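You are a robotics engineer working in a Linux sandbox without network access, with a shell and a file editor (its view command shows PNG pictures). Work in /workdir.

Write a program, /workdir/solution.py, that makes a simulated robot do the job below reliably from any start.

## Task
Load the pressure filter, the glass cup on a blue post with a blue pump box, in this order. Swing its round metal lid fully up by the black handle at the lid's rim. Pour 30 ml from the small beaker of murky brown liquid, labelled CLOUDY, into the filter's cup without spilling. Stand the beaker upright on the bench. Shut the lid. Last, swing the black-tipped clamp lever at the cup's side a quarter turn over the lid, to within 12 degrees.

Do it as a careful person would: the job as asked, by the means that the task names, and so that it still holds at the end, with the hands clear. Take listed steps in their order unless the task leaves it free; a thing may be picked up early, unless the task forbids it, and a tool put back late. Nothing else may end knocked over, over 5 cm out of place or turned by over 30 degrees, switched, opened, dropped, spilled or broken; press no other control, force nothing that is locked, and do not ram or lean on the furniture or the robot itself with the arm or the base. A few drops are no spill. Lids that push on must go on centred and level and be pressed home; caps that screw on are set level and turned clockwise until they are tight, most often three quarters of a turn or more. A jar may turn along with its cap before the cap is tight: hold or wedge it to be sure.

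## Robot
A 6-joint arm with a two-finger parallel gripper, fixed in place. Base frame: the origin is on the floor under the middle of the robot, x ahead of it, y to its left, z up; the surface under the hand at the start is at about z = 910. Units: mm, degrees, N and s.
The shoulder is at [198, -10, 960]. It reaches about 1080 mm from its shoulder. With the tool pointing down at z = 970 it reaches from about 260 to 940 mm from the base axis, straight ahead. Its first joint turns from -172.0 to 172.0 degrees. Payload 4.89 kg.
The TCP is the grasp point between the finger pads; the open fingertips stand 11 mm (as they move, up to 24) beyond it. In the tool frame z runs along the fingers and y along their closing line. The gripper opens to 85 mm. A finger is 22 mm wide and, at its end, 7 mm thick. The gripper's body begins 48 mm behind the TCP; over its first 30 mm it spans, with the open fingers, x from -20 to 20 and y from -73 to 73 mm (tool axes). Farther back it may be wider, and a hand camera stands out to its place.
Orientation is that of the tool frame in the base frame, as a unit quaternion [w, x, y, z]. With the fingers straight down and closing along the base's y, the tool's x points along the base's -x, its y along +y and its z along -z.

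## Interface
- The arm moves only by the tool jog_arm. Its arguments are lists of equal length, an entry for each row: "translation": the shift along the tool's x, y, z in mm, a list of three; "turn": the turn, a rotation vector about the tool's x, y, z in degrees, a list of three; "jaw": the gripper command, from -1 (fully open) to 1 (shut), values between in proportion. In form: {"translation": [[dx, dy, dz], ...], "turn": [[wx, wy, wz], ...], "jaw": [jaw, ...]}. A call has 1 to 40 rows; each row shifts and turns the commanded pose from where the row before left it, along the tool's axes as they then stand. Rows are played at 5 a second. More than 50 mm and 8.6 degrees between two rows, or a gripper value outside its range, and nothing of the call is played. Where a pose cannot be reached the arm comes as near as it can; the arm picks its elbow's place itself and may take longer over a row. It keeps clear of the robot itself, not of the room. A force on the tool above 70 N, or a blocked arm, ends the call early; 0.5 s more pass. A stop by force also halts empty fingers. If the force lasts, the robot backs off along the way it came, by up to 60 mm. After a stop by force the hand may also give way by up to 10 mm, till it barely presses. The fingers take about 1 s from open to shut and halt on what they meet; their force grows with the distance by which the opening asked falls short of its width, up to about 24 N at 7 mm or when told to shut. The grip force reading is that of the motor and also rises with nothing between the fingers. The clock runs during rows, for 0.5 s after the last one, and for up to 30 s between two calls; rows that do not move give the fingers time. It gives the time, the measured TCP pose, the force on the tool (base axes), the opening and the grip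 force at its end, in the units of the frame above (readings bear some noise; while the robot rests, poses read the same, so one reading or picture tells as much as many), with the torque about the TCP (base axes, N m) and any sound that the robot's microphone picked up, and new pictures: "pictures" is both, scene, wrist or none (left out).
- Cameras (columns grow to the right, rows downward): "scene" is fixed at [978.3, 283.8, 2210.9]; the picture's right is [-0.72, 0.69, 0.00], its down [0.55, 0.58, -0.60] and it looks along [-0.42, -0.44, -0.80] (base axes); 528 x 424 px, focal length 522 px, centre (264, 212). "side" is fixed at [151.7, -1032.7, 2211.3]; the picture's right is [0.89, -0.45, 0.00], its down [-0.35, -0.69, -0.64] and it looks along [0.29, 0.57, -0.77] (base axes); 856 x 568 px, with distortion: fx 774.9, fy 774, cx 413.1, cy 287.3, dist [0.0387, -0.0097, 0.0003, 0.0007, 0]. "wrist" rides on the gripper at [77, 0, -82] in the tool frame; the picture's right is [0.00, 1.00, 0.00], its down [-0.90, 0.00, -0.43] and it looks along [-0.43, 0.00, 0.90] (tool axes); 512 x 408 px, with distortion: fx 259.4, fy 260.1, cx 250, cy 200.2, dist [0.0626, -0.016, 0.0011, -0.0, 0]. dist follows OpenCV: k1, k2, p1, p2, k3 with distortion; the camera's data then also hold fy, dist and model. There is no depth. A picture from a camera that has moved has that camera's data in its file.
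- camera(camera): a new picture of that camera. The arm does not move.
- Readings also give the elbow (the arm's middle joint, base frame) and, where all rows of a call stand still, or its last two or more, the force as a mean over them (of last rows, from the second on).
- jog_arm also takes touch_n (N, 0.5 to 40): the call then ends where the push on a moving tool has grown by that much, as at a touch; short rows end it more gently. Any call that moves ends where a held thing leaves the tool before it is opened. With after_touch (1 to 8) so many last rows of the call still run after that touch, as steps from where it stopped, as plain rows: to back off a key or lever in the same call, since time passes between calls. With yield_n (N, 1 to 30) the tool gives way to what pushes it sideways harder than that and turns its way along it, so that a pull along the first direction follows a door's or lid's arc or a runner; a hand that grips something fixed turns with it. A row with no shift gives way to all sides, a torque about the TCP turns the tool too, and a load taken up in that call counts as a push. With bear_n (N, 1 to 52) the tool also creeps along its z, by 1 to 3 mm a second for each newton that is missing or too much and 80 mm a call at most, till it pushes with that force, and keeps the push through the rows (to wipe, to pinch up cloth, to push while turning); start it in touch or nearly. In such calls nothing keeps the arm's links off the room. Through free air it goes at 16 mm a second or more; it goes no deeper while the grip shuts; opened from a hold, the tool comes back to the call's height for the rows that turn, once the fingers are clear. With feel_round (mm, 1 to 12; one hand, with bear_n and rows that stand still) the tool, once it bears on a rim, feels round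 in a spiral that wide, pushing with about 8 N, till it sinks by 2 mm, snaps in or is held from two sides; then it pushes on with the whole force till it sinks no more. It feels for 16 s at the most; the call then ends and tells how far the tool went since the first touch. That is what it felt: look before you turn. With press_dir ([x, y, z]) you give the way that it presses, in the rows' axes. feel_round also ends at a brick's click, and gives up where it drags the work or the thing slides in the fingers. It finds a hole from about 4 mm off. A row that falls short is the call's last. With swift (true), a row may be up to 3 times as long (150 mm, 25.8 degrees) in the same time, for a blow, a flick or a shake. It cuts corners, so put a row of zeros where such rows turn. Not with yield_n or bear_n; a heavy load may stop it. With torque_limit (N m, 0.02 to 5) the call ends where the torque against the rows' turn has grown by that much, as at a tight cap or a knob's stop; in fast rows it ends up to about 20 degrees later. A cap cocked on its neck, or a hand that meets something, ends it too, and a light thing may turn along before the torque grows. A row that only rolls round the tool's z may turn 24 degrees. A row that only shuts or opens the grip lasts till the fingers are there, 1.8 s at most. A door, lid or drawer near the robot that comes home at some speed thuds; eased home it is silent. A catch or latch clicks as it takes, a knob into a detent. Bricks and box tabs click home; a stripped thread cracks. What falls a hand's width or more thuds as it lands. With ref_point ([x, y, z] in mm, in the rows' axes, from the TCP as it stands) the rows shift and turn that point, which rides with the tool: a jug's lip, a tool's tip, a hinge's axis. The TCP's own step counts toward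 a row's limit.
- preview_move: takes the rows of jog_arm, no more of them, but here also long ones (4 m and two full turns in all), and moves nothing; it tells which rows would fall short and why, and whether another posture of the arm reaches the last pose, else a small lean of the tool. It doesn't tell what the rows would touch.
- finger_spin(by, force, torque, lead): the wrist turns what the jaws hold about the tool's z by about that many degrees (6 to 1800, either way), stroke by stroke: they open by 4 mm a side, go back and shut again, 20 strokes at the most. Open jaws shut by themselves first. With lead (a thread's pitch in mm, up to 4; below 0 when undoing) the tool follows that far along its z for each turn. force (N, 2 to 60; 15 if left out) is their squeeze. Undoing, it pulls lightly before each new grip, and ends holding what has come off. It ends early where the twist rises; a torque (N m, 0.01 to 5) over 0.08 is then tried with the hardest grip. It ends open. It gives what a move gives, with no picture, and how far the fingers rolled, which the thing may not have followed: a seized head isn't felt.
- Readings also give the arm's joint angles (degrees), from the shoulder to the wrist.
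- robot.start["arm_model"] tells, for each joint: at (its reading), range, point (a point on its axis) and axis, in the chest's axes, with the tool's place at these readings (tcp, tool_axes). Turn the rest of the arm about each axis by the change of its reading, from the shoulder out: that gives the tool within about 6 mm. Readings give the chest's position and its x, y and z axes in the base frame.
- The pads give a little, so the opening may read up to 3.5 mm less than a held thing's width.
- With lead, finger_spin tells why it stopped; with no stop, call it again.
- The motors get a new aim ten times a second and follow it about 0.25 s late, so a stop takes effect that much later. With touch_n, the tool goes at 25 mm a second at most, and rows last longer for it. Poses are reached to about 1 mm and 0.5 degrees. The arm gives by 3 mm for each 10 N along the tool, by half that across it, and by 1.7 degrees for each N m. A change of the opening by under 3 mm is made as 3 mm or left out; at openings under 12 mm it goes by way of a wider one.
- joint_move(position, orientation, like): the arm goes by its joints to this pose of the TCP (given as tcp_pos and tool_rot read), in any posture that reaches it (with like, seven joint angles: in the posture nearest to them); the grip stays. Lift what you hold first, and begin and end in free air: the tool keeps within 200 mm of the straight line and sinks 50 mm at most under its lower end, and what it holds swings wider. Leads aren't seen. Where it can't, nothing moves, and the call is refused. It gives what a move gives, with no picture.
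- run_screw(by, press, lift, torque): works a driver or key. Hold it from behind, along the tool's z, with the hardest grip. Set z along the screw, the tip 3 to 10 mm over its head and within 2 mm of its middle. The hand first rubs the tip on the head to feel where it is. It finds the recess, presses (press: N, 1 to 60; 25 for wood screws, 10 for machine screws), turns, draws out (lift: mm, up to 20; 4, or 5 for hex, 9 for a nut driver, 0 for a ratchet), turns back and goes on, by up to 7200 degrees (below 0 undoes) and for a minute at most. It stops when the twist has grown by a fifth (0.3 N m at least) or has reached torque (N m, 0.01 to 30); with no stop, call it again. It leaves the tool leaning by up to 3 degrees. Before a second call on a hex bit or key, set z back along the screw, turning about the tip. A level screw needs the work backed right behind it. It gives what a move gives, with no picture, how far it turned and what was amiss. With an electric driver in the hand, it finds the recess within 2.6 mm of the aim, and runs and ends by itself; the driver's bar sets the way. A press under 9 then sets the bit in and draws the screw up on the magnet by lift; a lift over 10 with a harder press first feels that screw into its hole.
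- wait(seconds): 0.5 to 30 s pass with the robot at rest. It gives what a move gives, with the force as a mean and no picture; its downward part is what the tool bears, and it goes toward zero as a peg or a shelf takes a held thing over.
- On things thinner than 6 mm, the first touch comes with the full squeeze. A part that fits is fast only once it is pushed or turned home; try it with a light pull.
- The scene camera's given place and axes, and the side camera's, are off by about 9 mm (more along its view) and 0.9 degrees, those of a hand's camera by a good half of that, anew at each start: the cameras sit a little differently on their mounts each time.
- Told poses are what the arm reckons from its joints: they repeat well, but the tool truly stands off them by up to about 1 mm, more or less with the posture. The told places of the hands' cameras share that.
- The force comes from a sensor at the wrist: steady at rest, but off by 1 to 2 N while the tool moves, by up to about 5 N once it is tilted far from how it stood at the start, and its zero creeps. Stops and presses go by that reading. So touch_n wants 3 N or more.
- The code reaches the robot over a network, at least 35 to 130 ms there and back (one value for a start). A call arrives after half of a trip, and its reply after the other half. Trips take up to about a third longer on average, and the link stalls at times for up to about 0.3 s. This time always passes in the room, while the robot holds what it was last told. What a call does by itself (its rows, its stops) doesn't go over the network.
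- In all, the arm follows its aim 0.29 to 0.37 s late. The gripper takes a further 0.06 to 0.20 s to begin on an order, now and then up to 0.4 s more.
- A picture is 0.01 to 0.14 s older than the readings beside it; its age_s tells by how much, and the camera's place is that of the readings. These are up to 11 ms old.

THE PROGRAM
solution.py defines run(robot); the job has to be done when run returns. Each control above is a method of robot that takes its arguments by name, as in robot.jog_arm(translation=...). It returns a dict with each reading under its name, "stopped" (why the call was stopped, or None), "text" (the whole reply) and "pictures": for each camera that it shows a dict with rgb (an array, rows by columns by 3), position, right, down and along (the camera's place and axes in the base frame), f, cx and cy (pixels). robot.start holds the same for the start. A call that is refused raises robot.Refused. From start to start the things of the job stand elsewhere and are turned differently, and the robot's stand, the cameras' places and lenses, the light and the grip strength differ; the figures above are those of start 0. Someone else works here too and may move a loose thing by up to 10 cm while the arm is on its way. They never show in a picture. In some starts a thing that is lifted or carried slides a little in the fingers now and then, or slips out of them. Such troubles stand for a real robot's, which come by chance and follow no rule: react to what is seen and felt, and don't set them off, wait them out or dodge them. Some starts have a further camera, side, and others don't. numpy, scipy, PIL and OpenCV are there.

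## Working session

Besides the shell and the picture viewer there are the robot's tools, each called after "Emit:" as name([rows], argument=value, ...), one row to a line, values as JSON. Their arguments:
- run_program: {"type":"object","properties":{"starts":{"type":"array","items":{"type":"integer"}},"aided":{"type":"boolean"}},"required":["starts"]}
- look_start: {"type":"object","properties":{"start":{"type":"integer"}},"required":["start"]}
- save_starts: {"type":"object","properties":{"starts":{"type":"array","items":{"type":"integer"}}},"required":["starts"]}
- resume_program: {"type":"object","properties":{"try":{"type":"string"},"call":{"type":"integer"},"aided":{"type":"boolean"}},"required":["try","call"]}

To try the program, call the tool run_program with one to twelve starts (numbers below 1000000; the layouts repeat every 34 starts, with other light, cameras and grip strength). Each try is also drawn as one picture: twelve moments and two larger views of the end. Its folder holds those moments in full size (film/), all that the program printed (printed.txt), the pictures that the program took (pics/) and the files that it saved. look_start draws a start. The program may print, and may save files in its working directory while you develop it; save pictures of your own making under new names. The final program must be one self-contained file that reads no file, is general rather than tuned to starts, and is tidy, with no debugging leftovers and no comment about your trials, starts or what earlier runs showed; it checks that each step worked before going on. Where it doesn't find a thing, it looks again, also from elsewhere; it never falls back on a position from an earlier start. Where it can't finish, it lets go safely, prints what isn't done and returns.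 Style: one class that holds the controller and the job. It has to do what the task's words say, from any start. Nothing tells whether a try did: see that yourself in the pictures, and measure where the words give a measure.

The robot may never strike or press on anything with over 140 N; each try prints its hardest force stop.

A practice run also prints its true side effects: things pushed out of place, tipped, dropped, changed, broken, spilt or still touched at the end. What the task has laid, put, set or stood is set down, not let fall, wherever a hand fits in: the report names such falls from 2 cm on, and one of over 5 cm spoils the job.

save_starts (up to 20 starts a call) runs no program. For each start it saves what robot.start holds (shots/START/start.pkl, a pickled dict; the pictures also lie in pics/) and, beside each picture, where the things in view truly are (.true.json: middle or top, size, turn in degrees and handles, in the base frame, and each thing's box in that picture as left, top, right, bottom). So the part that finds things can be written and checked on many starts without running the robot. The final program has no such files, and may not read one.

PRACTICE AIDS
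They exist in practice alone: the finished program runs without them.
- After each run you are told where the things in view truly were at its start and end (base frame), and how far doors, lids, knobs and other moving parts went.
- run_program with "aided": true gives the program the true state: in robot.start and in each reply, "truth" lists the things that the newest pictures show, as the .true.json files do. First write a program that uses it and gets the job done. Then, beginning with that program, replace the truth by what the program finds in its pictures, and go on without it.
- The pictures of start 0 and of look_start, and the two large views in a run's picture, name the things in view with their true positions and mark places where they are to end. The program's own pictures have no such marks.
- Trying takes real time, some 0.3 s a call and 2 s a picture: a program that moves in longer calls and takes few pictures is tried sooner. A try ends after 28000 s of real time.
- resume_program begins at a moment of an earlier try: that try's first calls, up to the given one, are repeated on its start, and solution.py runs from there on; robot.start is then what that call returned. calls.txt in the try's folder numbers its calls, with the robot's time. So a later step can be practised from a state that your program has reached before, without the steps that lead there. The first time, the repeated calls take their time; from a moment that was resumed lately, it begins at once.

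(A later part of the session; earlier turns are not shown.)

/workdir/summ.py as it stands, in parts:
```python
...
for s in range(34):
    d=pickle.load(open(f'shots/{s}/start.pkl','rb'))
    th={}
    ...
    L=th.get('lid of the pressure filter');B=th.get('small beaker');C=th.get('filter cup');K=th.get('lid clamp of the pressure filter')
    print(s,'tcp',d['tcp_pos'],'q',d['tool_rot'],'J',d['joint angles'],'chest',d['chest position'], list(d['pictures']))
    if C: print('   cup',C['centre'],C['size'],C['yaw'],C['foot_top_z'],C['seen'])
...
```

```bash
cd /workdir; mkdir -p v; cat > mont.py <<'E'
import pickle,numpy as np,cv2,sys
def mont(cam,ss,name,cols=3):
    ims=[]
    for s in ss:
        d=pickle.load(open(f'shots/{s}/start.pkl','rb'))
        im=d['pictures'][cam]['rgb'][:,:,::-1].copy()
        print(s,im.shape,d['pictures'][cam]['f'],d['pictures'][cam]['position'],d['pictures'][cam]['along'],d['pictures'][cam].get('dist'))
        cv2.putText(im,str(s),(5,20),0,0.7,(0,255,255),2)
        ims.append(im)
    H=max(i.shape[0] for i in ims);W=max(i.shape[1] for i in ims)
    rows=(len(ims)+cols-1)//cols
    out=np.zeros((H*rows,W*cols,3),np.uint8)
    for k,i in enumerate(ims):
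        out[k//cols*H:k//cols*H+i.shape[0],k%cols*W:k%cols*W+i.shape[1]]=i
    cv2.imwrite(name,out)
mont('scene',range(1,10),'v/sc1.png')
mont('wrist',range(1,10),'v/wr1.png')
mont('side',range(1,7),'v/si1.png',2)
E
python3 mont.py
```

```text
1 (424, 528, 3) 510.1 [  64.5 1036.2 2180.5] [ 0.2916 -0.5663 -0.7709] None
2 (424, 528, 3) 582.5 [ 817.1 -646.3 2051.4] [-0.2024  0.653  -0.7299] None
3 (424, 528, 3) 582.5 [ 620.9 -692.4 2011.7] [-0.0497  0.7432 -0.6672] None
4 (424, 528, 3) 582.5 [ 145.6 -664.4 2121.5] [ 0.3564  0.5241 -0.7735] None
5 (424, 528, 3) 515.2 [  35.7 -548.  1624.4] [ 0.76    0.4709 -0.4478] None
6 (424, 528, 3) 347.7 [ 932.7  398.3 1955.7] [-0.3549 -0.4924 -0.7947] None
7 (424, 528, 3) 392.7 [ 593.9  402.6 1751.6] [-0.1962 -0.7493 -0.6325] None
8 (424, 528, 3) 396.8 [ 459.5  891.  1723.3] [ 0.0232 -0.793  -0.6088] None
9 (424, 528, 3) 383.8 [ 518.8  601.6 1819.8] [-0.0012 -0.7483 -0.6633] None
1 (408, 512, 3) 259.4 [ 310.4  -27.  1483.3] [ 4.332e-01 -6.000e-04 -9.013e-01] [ 0.0626 -0.016   0.0011 -0.      0.    ]
2 (408, 512, 3) 259.4 [ 281.   152.6 1482.9] [ 4.312e-01  2.000e-04 -9.022e-01] [ 0.0626 -0.016   0.0011 -0.      0.    ]
3 (408, 512, 3) 259.4 [ 306.1  -69.1 1506.3] [ 4.309e-01  5.000e-04 -9.024e-01] [ 0.0626 -0.016   0.0011 -0.      0.    ]
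4 (408, 512, 3) 259.4 [ 261.  -189.2 1483. ] [ 4.302e-01  3.000e-04 -9.028e-01] [ 0.0626 -0.016   0.0011 -0.      0.    ]
5 (408, 512, 3) 259.4 [ 293.1 -118.8 1483.2] [ 0.4284 -0.0019 -0.9036] [ 0.0626 -0.016   0.0011 -0.      0.    ]
6 (408, 512, 3) 259.4 [ 153.9 -424.2 1502.9] [ 0.4296 -0.     -0.903 ] [ 0.0626 -0.016   0.0011 -0.      0.    ]
7 (408, 512, 3) 259.4 [  92.2 -350.1 1542.3] [ 0.4306 -0.0023 -0.9025] [ 0.0626 -0.016   0.0011 -0.      0.    ]
8 (408, 512, 3) 259.4 [ 205.1  265.  1514.7] [ 0.4297 -0.0016 -0.9029] [ 0.0626 -0.016   0.0011 -0.      0.    ]
9 (408, 512, 3) 259.4 [ 158.5 -309.4 1483.3] [ 0.4312 -0.0012 -0.9022] [ 0.0626 -0.016   0.0011 -0.      0.    ]
1 (568, 856, 3) 774.9 [ 258.8 -407.  2213.2] [ 0.1639  0.5741 -0.8022] [ 0.0387 -0.0097  0.0003  0.0007  0.    ]
2 (568, 856, 3) 485.1 [ 330.3  911.  1713.3] [ 0.2034 -0.7994 -0.5654] [ 0.0387 -0.0097  0.0003  0.0007  0.    ]
3 (568, 856, 3) 552.2 [ 345.4  752.5 1782.3] [ 0.3254 -0.6999 -0.6358] [ 0.0387 -0.0097  0.0003  0.0007  0.    ]
4 (568, 856, 3) 774.9 [ 107.2  608.8 2122.3] [ 0.3995 -0.5803 -0.7097] [ 0.0387 -0.0097  0.0003  0.0007  0.    ]
5 (568, 856, 3) 514.4 [ 785.3  429.4 1748.1] [-0.2467 -0.7546 -0.6081] [ 0.0387 -0.0097  0.0003  0.0007  0.    ]
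6 (568, 856, 3) 542.4 [ 424.9  694.4 1728.8] [ 0.2149 -0.8116 -0.5432] [ 0.0387 -0.0097  0.0003  0.0007  0.    ]
```

View /workdir/v/sc1.png

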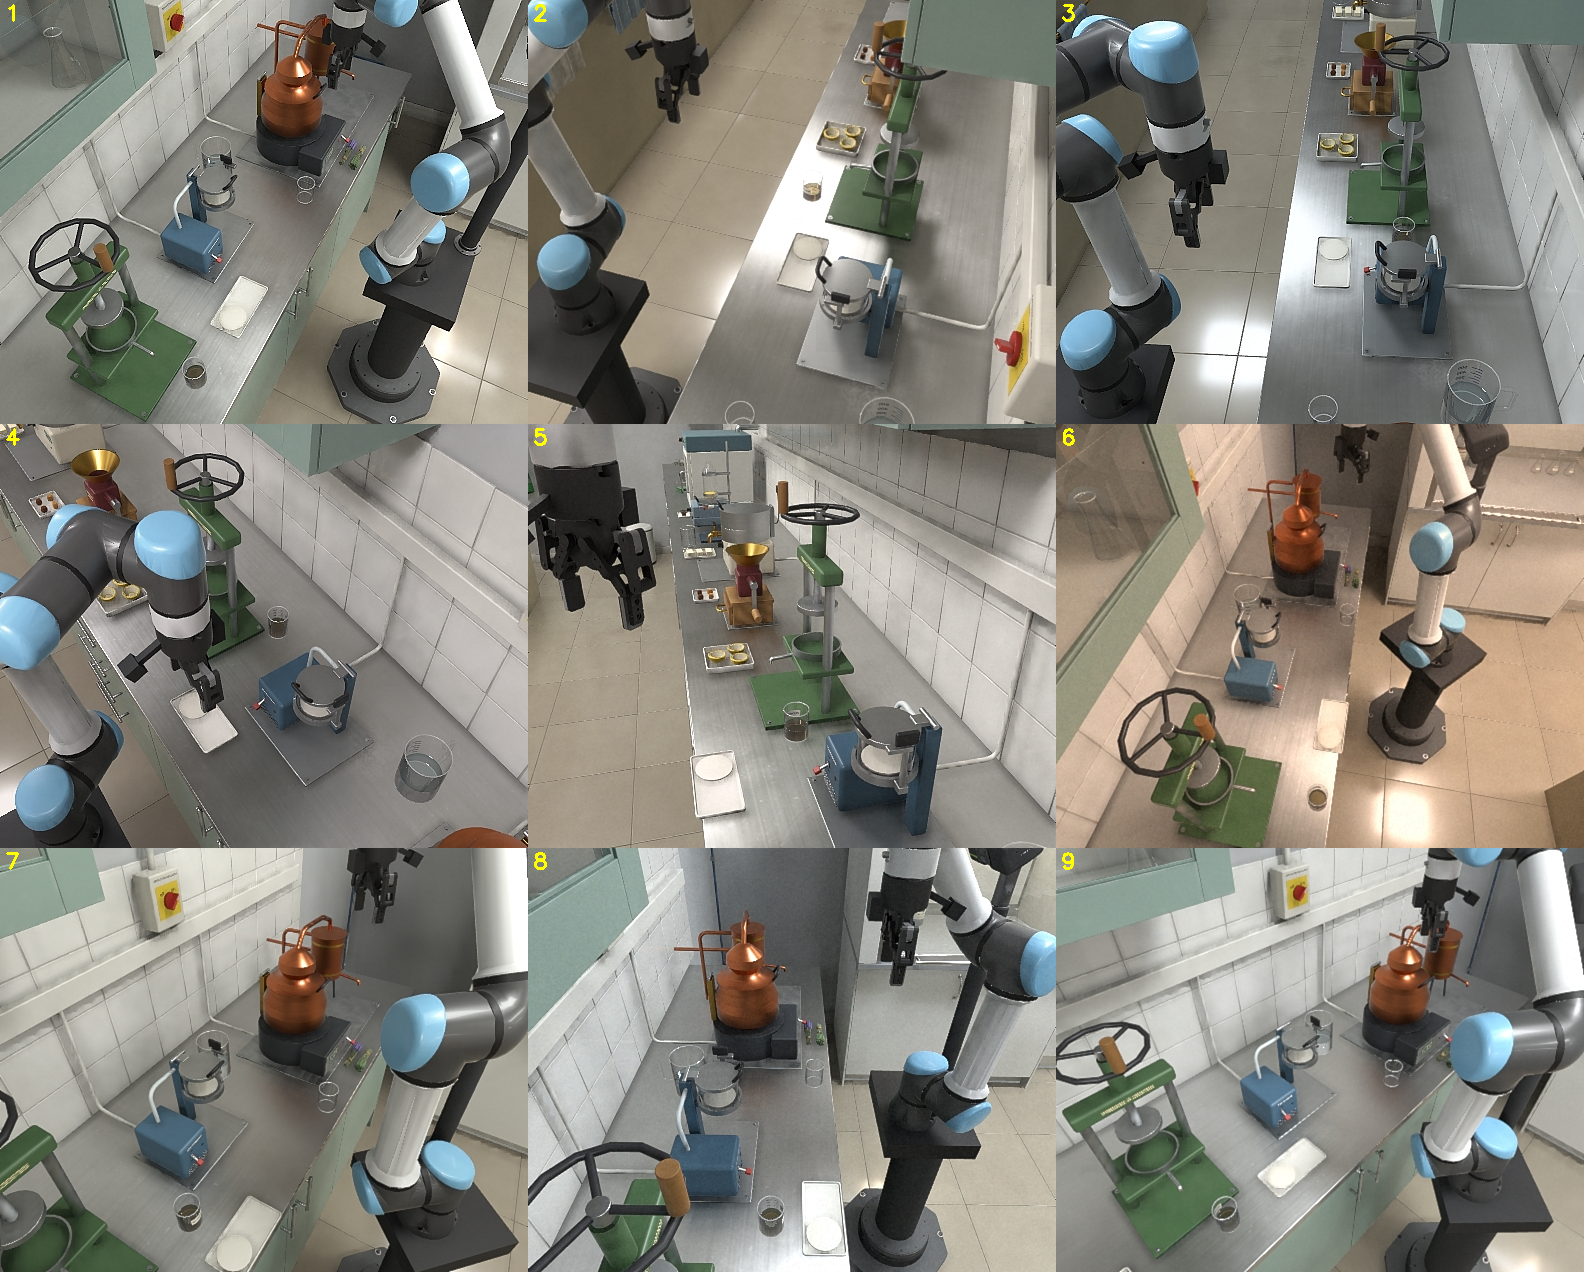

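View /workdir/v/wr1.png

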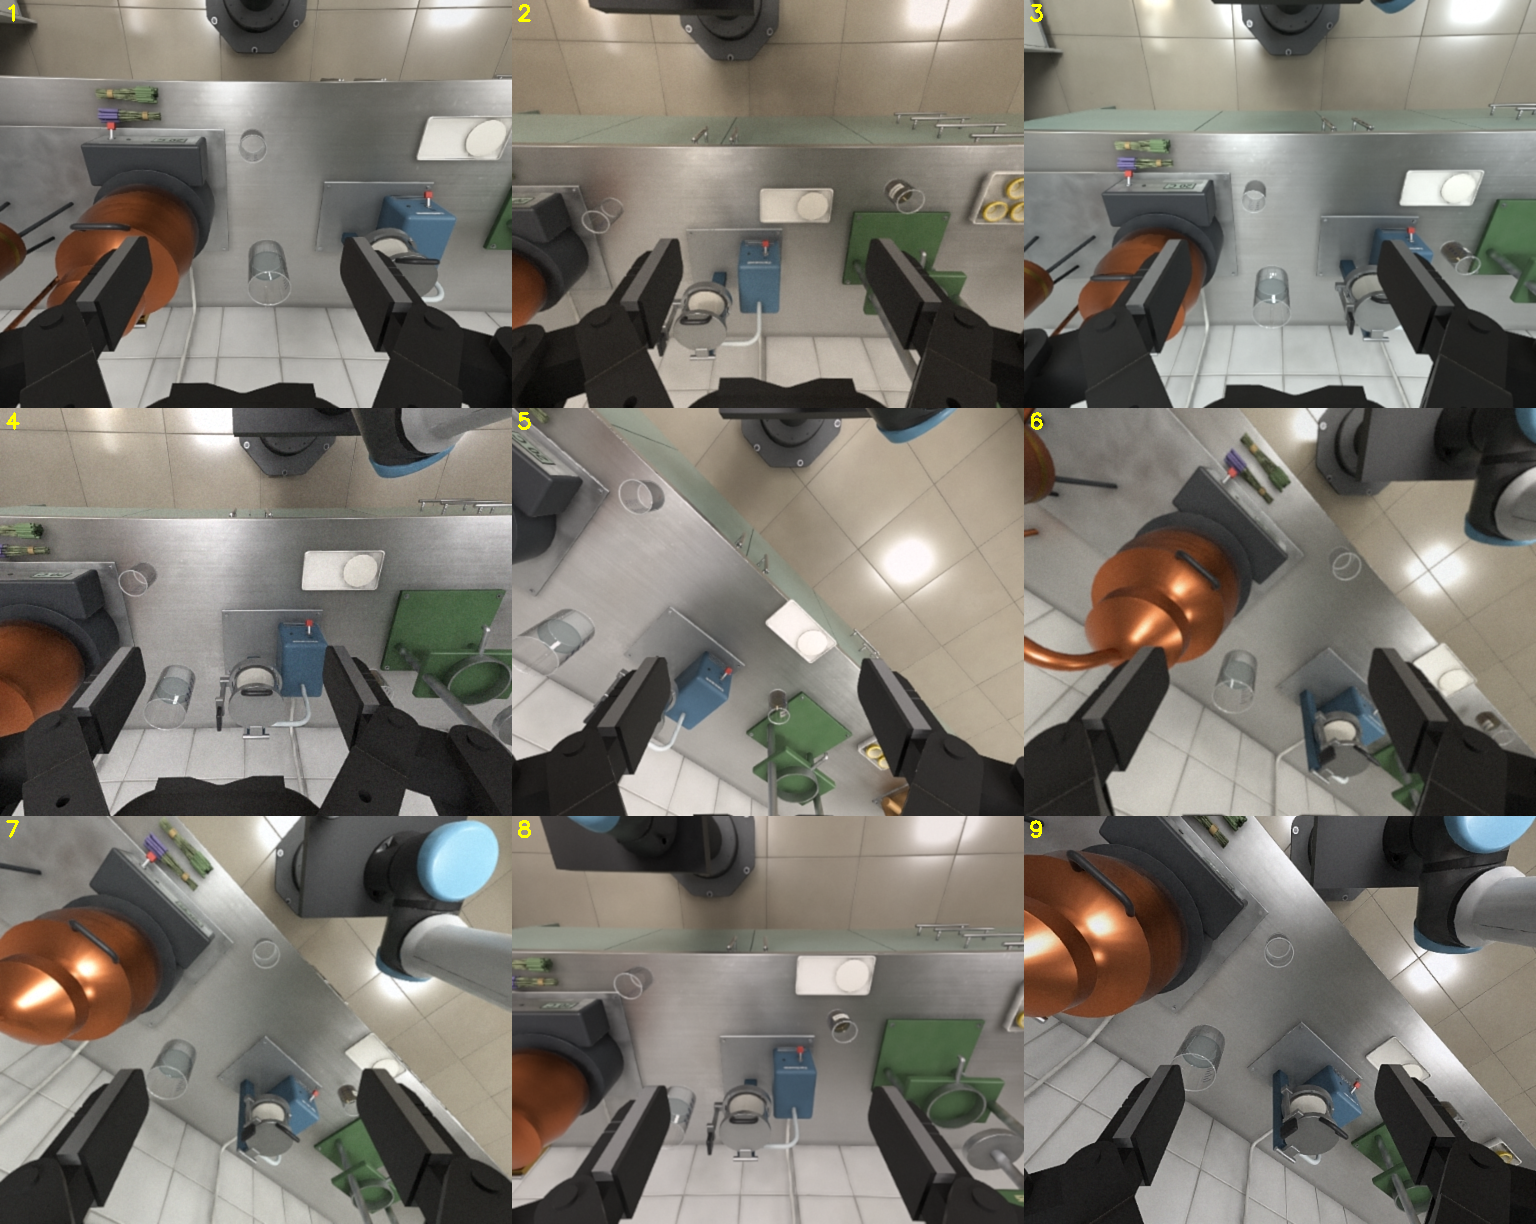

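View /workdir/v/si1.png

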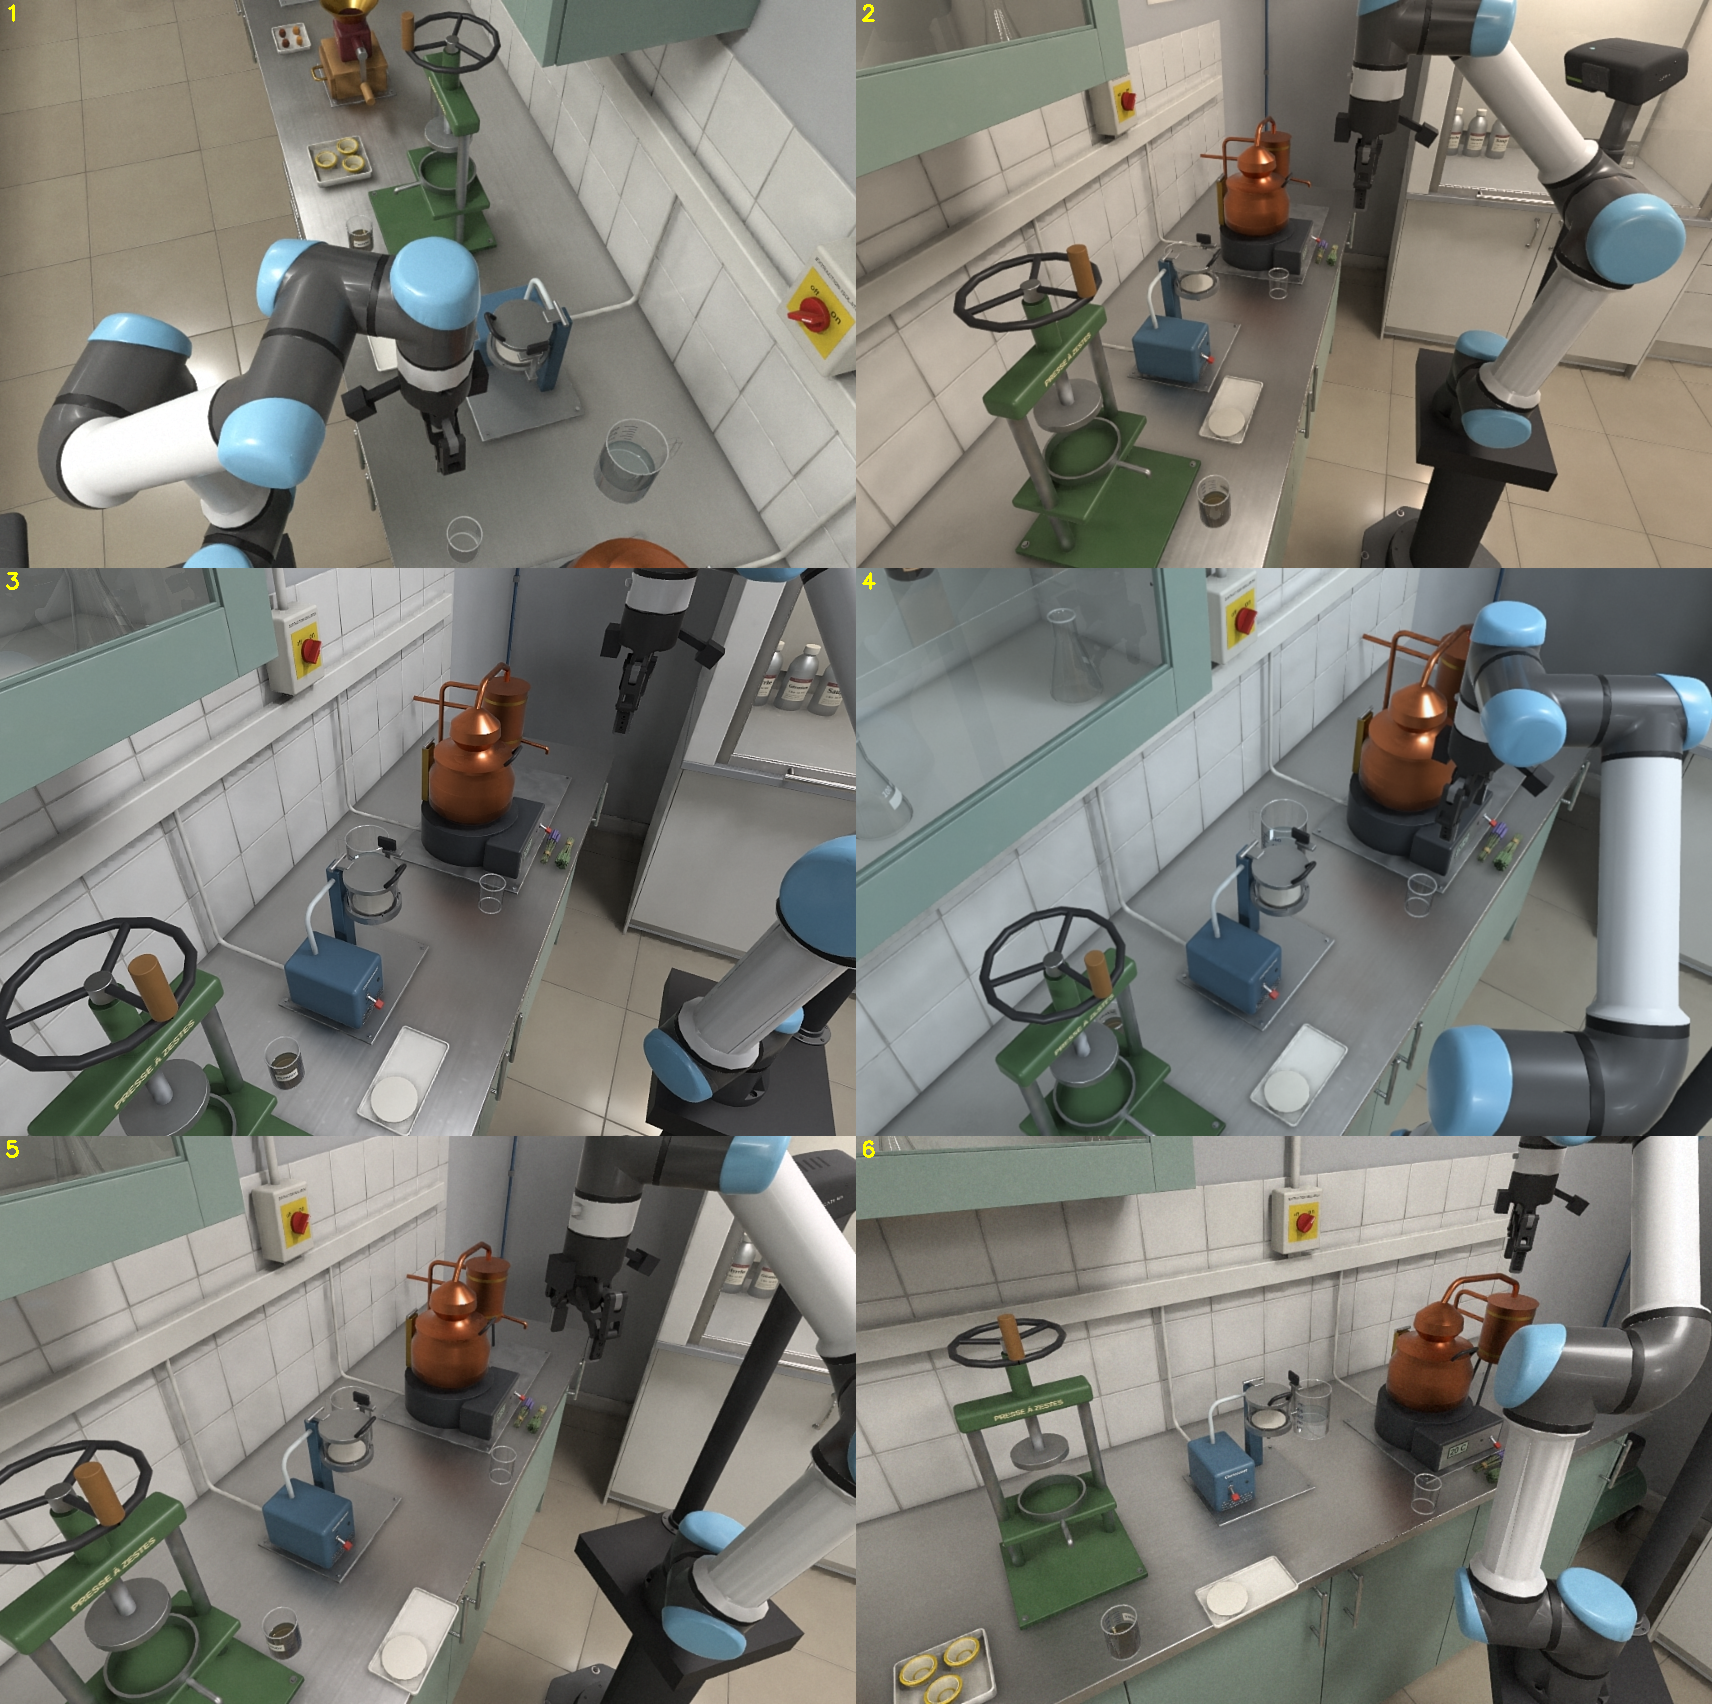

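```bash
cd /workdir; cat > common.py <<'E'
import pickle,json,glob,numpy as np
def load(s):
    d=pickle.load(open(f'/workdir/shots/{s}/start.pkl','rb'))
    th={}
    for f in glob.glob(f'/workdir/shots/{s}/pics/*.true.json'):
        for t in json.load(open(f))['things']:
            th.setdefault(t['name'],t)
    return d,th
def frame(th):
    C=th['filter cup'];a=np.radians(C['yaw']+90)
    R=np.array([[np.cos(a),-np.sin(a),0],[np.sin(a),np.cos(a),0],[0,0,1]])
    o=np.array([C['centre'][0],C['centre'][1],0.])
    return o,R
E
python3 -c "
from common import *
for s in range(34):
    d,th=load(s);o,R=frame(th)
    B=th['small beaker']
    print(s,'beaker',(R.T@(np.array(B['centre'])-o)).round(),'yaw',(B['yaw']-th['filter cup']['yaw']-90+180)%360-180,'robot',(R.T@-o).round(), 'fyaw',th['filter cup']['yaw']+90,'reach',round(np.hypot(*B['centre'][:2])))
    if s in(1,4,9,23):
        for k,t in th.items():
            if k!='small beaker': print('     ',k,(R.T@(np.array(t.get('centre',t.get('top')))-o)).round(),{a:b for a,b in t.items() if a not in('name','centre','box')})
"
```

```text
0 beaker [-262.  308.  946.] yaw 78.0 robot [-720. -130.    0.] fyaw -45.0 reach 633
1 beaker [-181.  430.  946.] yaw 76.0 robot [-620. -230.    0.] fyaw 0.0 reach 793
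      lid of the pressure filter [-1.000e+00  0.000e+00  1.147e+03] {'handles': [[562.0, 230.0, 1174.0]], 'moves': 'turns', 'axis': [0.0, 1.0, 0.0], 'pivot': [688.0, 230.0, 1150.0], 'now': -0.0, 'shut_open': [0.0, 100.0]}
      filter cup [   0.    0. 1109.] {'size': [92.0, 88.0, 60.0], 'yaw': -90.0, 'tilt': 0, 'foot_top_z': [1078.0, 1139.0]}
      extraction bench worktop [ 18. 745. 910.] {'top': [638.0, 975.0, 910.0], 'size': [3637.0, 596.0], 'yaw': -90.0}
      lid clamp of the pressure filter [  -5.  -63. 1164.] {'handles': [[620.0, 167.0, 1172.0]], 'moves': 'turns', 'axis': [0.0, 0.0, -1.0], 'pivot': [620.0, 167.0, 1155.0], 'now': 0.0, 'shut_open': [0.0, 90.0]}
      head of the copper still [ -20. -471. 1204.] {'handles': [[497.0, -230.0, 1188.0]], 'moves': 'turns', 'axis': [0.0, 1.0, 0.0], 'pivot': [713.0, -230.0, 1162.0], 'now': -0.0, 'shut_open': [0.0, 92.0]}
2 beaker [-190.  434.  946.] yaw 47.0 robot [-720.  -30.    0.] fyaw 0.0 reach 704
3 beaker [ 21. 277. 946.] yaw -57.0 robot [-720. -130.    0.] fyaw 0.0 reach 845
4 beaker [128. 325. 946.] yaw 149.0 robot [-620.  170.    0.] fyaw 0.0 reach 764
      lid of the pressure filter [-1.000e+00  0.000e+00  1.147e+03] {'handles': [[562.0, -170.0, 1174.0]], 'moves': 'turns', 'axis': [0.0, 1.0, 0.0], 'pivot': [688.0, -170.0, 1150.0], 'now': -0.0, 'shut_open': [0.0, 100.0]}
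      filter cup [   0.    0. 1109.] {'size': [92.0, 88.0, 60.0], 'yaw': -90.0, 'tilt': 0, 'foot_top_z': [1078.0, 1139.0]}
      lid clamp of the pressure filter [  -4.  -63. 1164.] {'handles': [[620.0, -233.0, 1172.0]], 'moves': 'turns', 'axis': [0.0, 0.0, -1.0], 'pivot': [620.0, -233.0, 1155.0], 'now': 0.0, 'shut_open': [0.0, 90.0]}
      filter pad [   0.    0. 1084.] {'size': [76.0, 76.0, 4.0], 'yaw': 90.0, 'tilt': 0, 'foot_top_z': [1082.0, 1086.0]}
5 beaker [-66. 313. 946.] yaw -94.0 robot [-721. -230.    0.] fyaw -45.0 reach 850
6 beaker [-252.  431.  946.] yaw 109.0 robot [-670. -280.    0.] fyaw -45.0 reach 824
7 beaker [-121.  231.  946.] yaw -8.0 robot [-620. -180.    0.] fyaw -45.0 reach 647
8 beaker [-129.  222.  946.] yaw -1.0 robot [-620. -230.    0.] fyaw 0.0 reach 667
9 beaker [-175.  410.  946.] yaw -162.0 robot [-571. -230.    0.] fyaw -45.0 reach 752
      lid of the pressure filter [-1.000e+00  0.000e+00  1.147e+03] {'handles': [[525.0, -200.0, 1174.0]], 'moves': 'turns', 'axis': [0.71, 0.71, 0.0], 'pivot': [614.0, -289.0, 1150.0], 'now': -0.0, 'shut_open': [0.0, 100.0]}
      filter cup [   0.    0. 1109.] {'size': [92.0, 88.0, 60.0], 'yaw': -135.0, 'tilt': 0, 'foot_top_z': [1078.0, 1139.0]}
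      lid clamp of the pressure filter [  -5.  -63. 1164.] {'handles': [[521.0, -285.0, 1172.0]], 'moves': 'turns', 'axis': [0.0, 0.0, -1.0], 'pivot': [521.0, -285.0, 1155.0], 'now': 0.0, 'shut_open': [0.0, 90.0]}
      head of the copper still [ -21. -472. 1204.] {'handles': [[153.0, -479.0, 1188.0]], 'moves': 'turns', 'axis': [0.71, 0.71, 0.0], 'pivot': [306.0, -632.0, 1162.0], 'now': -0.0, 'shut_open': [0.0, 92.0]}
      power dial of the extraction isolator [ 247. -250. 1420.] {'handles': [[558.0, -586.0, 1420.0]], 'moves': 'turns', 'axis': [0.71, -0.71, 0.0], 'pivot': [571.0, -599.0, 1420.0], 'now': 90.0, 'shut_open': [0.0, 90.0]}
10 beaker [-115.  185.  946.] yaw -108.0 robot [-720.  170.    0.] fyaw 45.0 reach 605
11 beaker [-191.  399.  946.] yaw 112.0 robot [-770.   20.    0.] fyaw 0.0 reach 692
12 beaker [-110.  179.  946.] yaw 10.0 robot [-720. -130.    0.] fyaw 0.0 reach 684
13 beaker [ 53. 287. 946.] yaw -176.0 robot [-620. -180.    0.] fyaw 0.0 reach 819
14 beaker [-183.  452.  946.] yaw 62.0 robot [-770.   20.    0.] fyaw 0.0 reach 729
15 beaker [ 77. 303. 946.] yaw -28.0 robot [-670.  120.    0.] fyaw 45.0 reach 770
16 beaker [-211.  442.  946.] yaw -6.0 robot [-620. -330.    0.] fyaw -45.0 reach 874
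17 beaker [-254.  407.  946.] yaw 175.0 robot [-620. -230.    0.] fyaw 0.0 reach 735
18 beaker [146. 235. 946.] yaw 73.0 robot [-670.  220.    0.] fyaw 0.0 reach 816
19 beaker [-198.  463.  946.] yaw -176.0 robot [-720.  -30.    0.] fyaw 0.0 reach 718
20 beaker [-237.  491.  946.] yaw 176.0 robot [-670.  -80.    0.] fyaw 0.0 reach 717
21 beaker [ -3. 279. 946.] yaw -133.0 robot [-720.  -30.    0.] fyaw -45.0 reach 780
22 beaker [-124.  189.  946.] yaw -162.0 robot [-620. -330.    0.] fyaw 0.0 reach 718
23 beaker [-13. 227. 946.] yaw 115.0 robot [-670.  220.    0.] fyaw 45.0 reach 656
      lid of the pressure filter [   0.    0. 1147.] {'handles': [[588.0, 277.0, 1174.0]], 'moves': 'turns', 'axis': [-0.71, 0.71, 0.0], 'pivot': [677.0, 366.0, 1150.0], 'now': -0.0, 'shut_open': [0.0, 100.0]}
      filter cup [   0.    0. 1109.] {'size': [92.0, 88.0, 60.0], 'yaw': -45.0, 'tilt': 0, 'foot_top_z': [1078.0, 1139.0]}
      extraction bench worktop [ 18. 745. 910.] {'top': [115.0, 858.0, 910.0], 'size': [3637.0, 596.0], 'yaw': -45.0}
      lid clamp of the pressure filter [  -4.  -64. 1164.] {'handles': [[674.0, 274.0, 1172.0]], 'moves': 'turns', 'axis': [0.0, 0.0, -1.0], 'pivot': [674.0, 274.0, 1155.0], 'now': 0.0, 'shut_open': [0.0, 90.0]}
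      handwheel of the peel press [   5.  460. 1376.] {'handles': [[262.0, 601.0, 1409.0]], 'moves': 'turns', 'axis': [0.0, 0.0, -1.0], 'pivot': [318.0, 658.0, 1353.0], 'now': 0.0, 'shut_open': [0.0, 1080.0]}
      platen of the peel press [  21.  460. 1192.] {'moves': 'slides', 'axis': [0.0, 0.0, -1.0], 'now': 0.0, 'shut_open': [0.0, 100.0]}
24 beaker [-133.  197.  946.] yaw -157.0 robot [-770. -180.    0.] fyaw 0.0 reach 740
25 beaker [-212.  517.  946.] yaw -175.0 robot [-670.  -80.    0.] fyaw 0.0 reach 752
26 beaker [-203.  354.  946.] yaw -160.0 robot [-720.   70.    0.] fyaw 0.0 reach 590
27 beaker [156. 237. 946.] yaw 43.0 robot [-670.   20.    0.] fyaw -45.0 reach 855
28 beaker [  8. 305. 946.] yaw 11.0 robot [-670. -180.    0.] fyaw 0.0 reach 834
29 beaker [-178.  505.  946.] yaw -57.0 robot [-670.   20.    0.] fyaw 45.0 reach 691
30 beaker [-235.  394.  946.] yaw -89.0 robot [-670. -180.    0.] fyaw 0.0 reach 720
31 beaker [119. 240. 946.] yaw 121.0 robot [-720.  170.    0.] fyaw 0.0 reach 842
32 beaker [-83. 269. 946.] yaw -136.0 robot [-720. -130.    0.] fyaw -45.0 reach 751
33 beaker [-24. 204. 946.] yaw -171.0 robot [-720.   70.    0.] fyaw 0.0 reach 709
```

```bash
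cd /workdir
cat > devlib.py <<'E'
import numpy as np, pickle
from scipy.spatial.transform import Rotation as Rot
CAM_P=np.array([77.,0,-82])
def q2R(q): return Rot.from_quat([q[1],q[2],q[3],q[0]]).as_matrix()
def Rz(a): return Rot.from_euler('z',a,degrees=True).as_matrix()
def Ry(a): return Rot.from_euler('y',a,degrees=True).as_matrix()
def Rx(a): return Rot.from_euler('x',a,degrees=True).as_matrix()
DOWN=np.diag([-1.,1,-1])
def toolR(az,pitch): return Rz(az)@Ry(pitch-90)@DOWN
class Dev:
    def __init__(s,robot):
        s.r=robot; s.last=robot.start; s.jaw=-1; s.log=[]; s.sync()
        T={t['name']:t for t in (robot.start.get('truth',{}).get('things',[]) if isinstance(robot.start.get('truth'),dict) else robot.start.get('truth') or [])}
        s.T=T
        if 'filter cup' in T:
            C=T['filter cup']; s.yaw=C['yaw']+90; s.o=np.array([C['centre'][0],C['centre'][1],0.]); s.F=Rz(s.yaw)
    def sync(s):
        s.p=np.array(s.last['tcp_pos'],float); s.R=q2R(s.last['tool_rot'])
    def W(s,p): return s.o+s.F@np.array(p,float)
    def path(s,poses,step=40,ang=7,pics=None,**kw):
        s.sync(); p,R=s.p,s.R; tr=[];tu=[]
        for P,Q in poses:
            rv=Rot.from_matrix(R.T@Q).as_rotvec()
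            n=max(1,int(np.ceil(max(np.linalg.norm(P-p)/step,np.degrees(np.linalg.norm(rv))/ang))))
            d=(P-p)/n
            for i in range(n):
                tr.append((R.T@d).tolist()); tu.append(np.degrees(rv/n).tolist())
                R=R@Rot.from_rotvec(rv/n).as_matrix()
            p=P
        for i in range(0,len(tr),40):
            k=dict(kw)
            if pics and i+40>=len(tr): k['pictures']=pics
            s.last=s.r.jog_arm(translation=tr[i:i+40],turn=tu[i:i+40],jaw=[s.jaw]*len(tr[i:i+40]),**k)
            if s.last['stopped']: print('STOP',s.last['stopped']); break
        s.sync(); return s.last
    def go(s,P,Q,**kw): return s.path([(np.array(P,float),Q)],**kw)
    def goF(s,P,az,pitch,**kw): return s.go(s.W(P),toolR(az+s.yaw,pitch),**kw)
    def grip(s,j):
        s.jaw=j; s.last=s.r.jog_arm(translation=[[0,0,0]]*3,turn=[[0,0,0]]*3,jaw=[j]*3); return s.last
    def snap(s,tag,cam='wrist'):
        r=s.r.camera(camera=cam)
        s.log.append(dict(tag=tag,pic=r['pictures'][cam],last={k:v for k,v in s.last.items() if k!='pictures'},truth=r.get('truth'),o=s.o,yaw=s.yaw))
        return r
    def view(s,tag,target,az,pitch,dist,up=12):
        R=toolR(az+s.yaw,pitch)
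        a=np.radians(25.5+up); d=R@np.array([-np.sin(np.radians(25.5-up)),0,np.cos(np.radians(25.5-up))])
        P=s.W(target)-d*dist-R@CAM_P
        s.go(P,R); print(tag,(s.F.T@(s.p-s.o)).round(),'err',np.linalg.norm(s.p-P).round(1),s.last['joint angles'],s.last['contact_force'])
        s.snap(tag)
    def save(s,name='log.pkl'): pickle.dump(s.log,open(name,'wb'))
E
cat devlib.py > solution.py; cat >> solution.py <<'E'
def run(robot):
    print(type(robot.start.get('truth')), robot.start.get('truth'))
    d=Dev(robot)
    B=d.F.T@(np.array(d.T['small beaker']['centre'])-d.o)
    try:
        d.view('top_far',(0,40,1100),0,103,380)
        print(d.last['text'])
        d.view('top',(0,0,1150),0,103,190)
        d.view('f70',(0,0,1140),0,75,200)
        d.view('f45',(0,0,1130),0,45,220)
        d.view('f30',(0,0,1130),0,25,220)
        d.view('r45',(0,-20,1130),45,45,220)
        d.view('r80',(0,-20,1140),80,55,220)
        d.view('f70b',(0,0,1140),0,70,260)
        d.view('l45',(0,0,1130),-45,50,230)
        d.view('bfar',B,0,80,400)
        d.view('b80',B,0,80,220)
        d.view('b55',B,0,55,200)
        d.view('b45',B,0,50,170,up=0)
    finally:
        d.save()
E
```

```text
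(no output)
```

Emit:
run_program(starts=[1], aided=true)

```text
start 1: the program ran to its end; ended at 27 s after 26 calls; force stops 0; side effects: none; picture: runs/003_start1/film.png
truly, at the start (base frame, mm): lid of the pressure filter middle [619.0, 230.0, 1147.0], turned to -0.0 degrees (shut 0.0, open 100.0); small beaker middle [439.0, 660.0, 946.0], turned 76.0 degrees; filter cup middle [620.0, 230.0, 1109.0], turned -90.0 degrees; extraction bench worktop top [638.0, 975.0, 910.0], turned -90.0 degrees; lid clamp of the pressure filter middle [615.0, 167.0, 1164.0], turned to 0.0 degrees (shut 0.0, open 90.0); head of the copper still middle [600.0, -241.0, 1204.0], turned to -0.0 degrees (shut 0.0, open 92.0)
truly, at the end (base frame, mm): lid of the pressure filter middle [619.0, 230.0, 1147.0], turned to -0.0 degrees (shut 0.0, open 100.0); small beaker middle [439.0, 660.0, 946.0], turned 76.0 degrees; filter cup middle [620.0, 230.0, 1109.0], turned -90.0 degrees; extraction bench worktop top [638.0, 975.0, 910.0], turned -90.0 degrees; lid clamp of the pressure filter middle [615.0, 167.0, 1164.0], turned to 0.0 degrees (shut 0.0, open 90.0); filter pad middle [441.0, 471.0, 916.0], turned 90.0 degrees; filter pad tray middle [441.0, 430.0, 914.0], turned 90.0 degrees; lemon peel middle [478.0, 891.0, 926.0], turned 90.0 degrees; lemon peel middle [418.0, 920.0, 926.0], turned -176.0 degrees; peel dish middle [450.0, 920.0, 920.0], turned 90.0 degrees; platen of the peel press middle [640.0, 690.0, 1192.0], slid to 0.0 (shut 0.0, open 100.0); lemon peel middle [477.0, 951.0, 926.0], turned 137.0 degrees; pump switch of the pressure filter middle [551.0, 355.0, 971.0], turned to -0.0 degrees (shut 0.0, open 50.0); top right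 extraction bench drawer middle [574.0, 975.0, 787.0], slid to 0.0 (shut 0.0, open 475.0); handwheel of the peel press middle [624.0, 690.0, 1376.0], turned to 0.0 degrees (shut 0.0, open 1080.0)
truly, parts that move: lid of the pressure filter turns from 0 (shut) to 100 (open) degrees: -0 at the start, -0 to -0 on the way, -0 at the end; lid clamp of the pressure filter turns from 0 (shut) to 90 (open) degrees: 0 at the start, 0 to 0 on the way, 0 at the end; head of the copper still turns from 0 (shut) to 92 (open) degrees: -0 at the start, -0 to -0 on the way, -0 at the end; power dial of the extraction isolator turns from 0 (shut) to 90 (open) degrees: 90 at the start, 90 to 90 on the way, 90 at the end; pump switch of the pressure filter turns from 0 (shut) to 50 (open) degrees: -0 at the start, -0 to -0 on the way, -0 at the end; platen of the peel press slides from 0 (shut) to 100 (open) mm: 0 at the start, 0 to 0 on the way, 0 at the end; handwheel of the peel press turns from 0 (shut) to 1080 (open) degrees: 0 at the start, 0 to 0 on the way, 0 at the end; top right extraction bench drawer slides from 0 (shut) to 475 (open) mm: 0 at the start, 0 to 0 on the way, 0 at the end
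_z': [910.0, 982.0]}, {'name': 'filter cup', 'centre': [620.0, 230.0, 1109.0], 'size': [92.0, 88.0, 60.0], 'yaw': -90.0, 'tilt': 0, 'foot_top_z': [1078.0, 1139.0]}, {'name': 'extraction bench worktop', 'top': [638.0, 975.0, 910.0], 'size': [3637.0, 596.0], 'yaw': -90.0}, {'name': 'lid clamp of the pressure filter', 'centre': [615.0, 167.0, 1164.0], 'handles': [[620.0, 167.0, 1172.0]], 'moves': 'turns', 'axis': [0.0, 0.0, -1.0], 'pivot': [620.0, 167.0, 1155.0], 'now': 0.0, 'shut_open': [0.0, 90.0]}, {'name': 'head of the copper still', 'centre': [600.0, -241.0, 1204.0], 'handles': [[497.0, -230.0, 1188.0]], 'moves': 'turns', 'axis': [0.0, 1.0, 0.0], 'pivot': [713.0, -230.0, 1162.0], 'now': -0.0, 'shut_open': [0.0, 92.0]}]
top_far [ -52.  -69. 1388.] err 151.3 [2.8, 31.0, 0.0, 4.9, 28.2, 89.5, 2.8] [-0.1, -0.6, 0.6]
time_s: 2.3
tcp_pos: [568.1, 161.4, 1388.4]
tool_rot: [-0.068, 0.0, 0.998, 0.001]
contact_force: [-0.1, -0.6, 0.6]
torque: [0.08, -0.06, 0.0]
width: 85.3
grasp_force: 0.2
joint angles: [2.8, 31.0, 0.0, 4.9, 28.2, 89.5, 2.8]
elbow: [277.9, 18.0, 1324.1]
out of reach, approached as far as the arm can: row 8 (row 8: joint 3 at its end (1 is at the shoulder); short by 39.0 mm and 1.0 degrees)
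joints allow a turn about the tool's z of: [170.0, -170.0]
chest position: [-0.0, -0.1, 960.0]
chest axes: [[1.0, 0.0, 0.0001], [0.0, 1.0, 0.0], [-0.0001, 0.0, 1.0]]
top [  54.   -0. 1242.] err 0.7 [8.1, 39.0, 0.0, 18.5, 44.4, 88.4, 7.9] [0.5, 0.3, -0.8]
f70 [  -0.   -0. 1256.] err 0.8 [10.6, 7.0, 0.0, 70.8, 92.3, 92.5, 10.2] [-0.3, 1.0, -0.5]
f45 [ -74.   -0. 1242.] err 1.0 [16.2, -13.2, 0.0, 107.8, 138.8, 101.5, 11.6] [-2.3, -0.5, 1.5]
f30 [-109.   -0. 1208.] err 0.9 [20.5, -15.0, 0.0, 127.4, 176.1, 108.4, 9.0] [-3.0, -2.3, 1.6]
r45 [ -53.  -72. 1242.] err 0.8 [-14.7, -16.1, 0.0, 106.1, 116.9, 52.5, -50.4] [-2.8, -1.6, 1.1]
r80 [ -10.  -74. 1263.] err 0.3 [-12.6, 3.5, 0.0, 74.7, 76.3, 55.0, -93.0] [-2.2, -1.5, -0.4]
f70b [ -43.   -0. 1306.] err 0.5 [12.0, 0.4, 0.0, 72.7, 92.9, 94.1, 11.5] [-0.2, -0.1, 0.1]
l45 [ -52.   52. 1254.] err 0.3 [30.6, 7.2, 0.0, 77.4, 96.5, 128.4, 71.2] [0.4, 0.4, 1.3]
bfar [-252.  430. 1244.] err 1.7 [57.2, 34.9, 0.0, 30.3, 70.7, 98.5, 56.5] [0.2, -0.5, 0.3]
b80 [-179.  430. 1080.] err 0.9 [52.4, 34.2, 0.0, 56.3, 96.4, 98.0, 52.3] [-0.2, -0.2, 0.5]
b55 [-220.  430. 1056.] err 0.6 [61.8, 28.9, 0.0, 77.2, 124.3, 120.2, 57.0] [-1.0, -0.7, 1.4]
b45 [-224.  429. 1003.] err 0.6 [63.4, 31.6, 0.0, 84.1, 136.7, 125.1, 56.5] [-1.4, -0.2, 1.9]
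```

```bash
cd /workdir; ls runs/003_start1 runs/003_start1/pics | head -60; cat > showlog.py <<'E'
import pickle,sys,cv2,numpy as np
def montage(ims,cols,name):
    H=max(i.shape[0] for i in ims);W=max(i.shape[1] for i in ims)
    rows=(len(ims)+cols-1)//cols
    out=np.zeros((H*rows,W*cols,3),np.uint8)
    for k,i in enumerate(ims):
        out[k//cols*H:k//cols*H+i.shape[0],k%cols*W:k%cols*W+i.shape[1]]=i
    cv2.imwrite(name,out)
if __name__=='__main__':
    L=pickle.load(open(sys.argv[1],'rb'))
    cols=int(sys.argv[2]); sc=float(sys.argv[3]); tags=sys.argv[4:]
    ims=[]
    for e in L:
        if tags and e['tag'] not in tags: continue
        im=cv2.resize(e['pic']['rgb'][:,:,::-1],None,fx=sc,fy=sc,interpolation=cv2.INTER_CUBIC if sc>1 else cv2.INTER_AREA)
        cv2.putText(im,e['tag'],(5,20),0,0.6,(0,255,255),2); ims.append(im)
    montage(ims,cols,'v/m.png')
E
python3 showlog.py runs/003_start1/log.pkl 3 1 top f70 f45 f30 r45 r80 l45 b80 b45
```

```text
runs/003_start1:
calls.txt
film
film.png
log.pkl
pics
printed.txt
solution.py

runs/003_start1/pics:
000_scene.json
000_scene.png
000_side.json
000_side.png
000_wrist.json
000_wrist.png
002_wrist.json
002_wrist.png
004_wrist.json
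004_wrist.png
007_wrist.json
007_wrist.png
009_wrist.json
009_wrist.png
011_wrist.json
011_wrist.png
014_wrist.json
014_wrist.png
016_wrist.json
016_wrist.png
019_wrist.json
019_wrist.png
021_wrist.json
021_wrist.png
024_wrist.json
024_wrist.png
026_wrist.json
026_wrist.png
028_wrist.json
028_wrist.png
030_wrist.json
030_wrist.png
```

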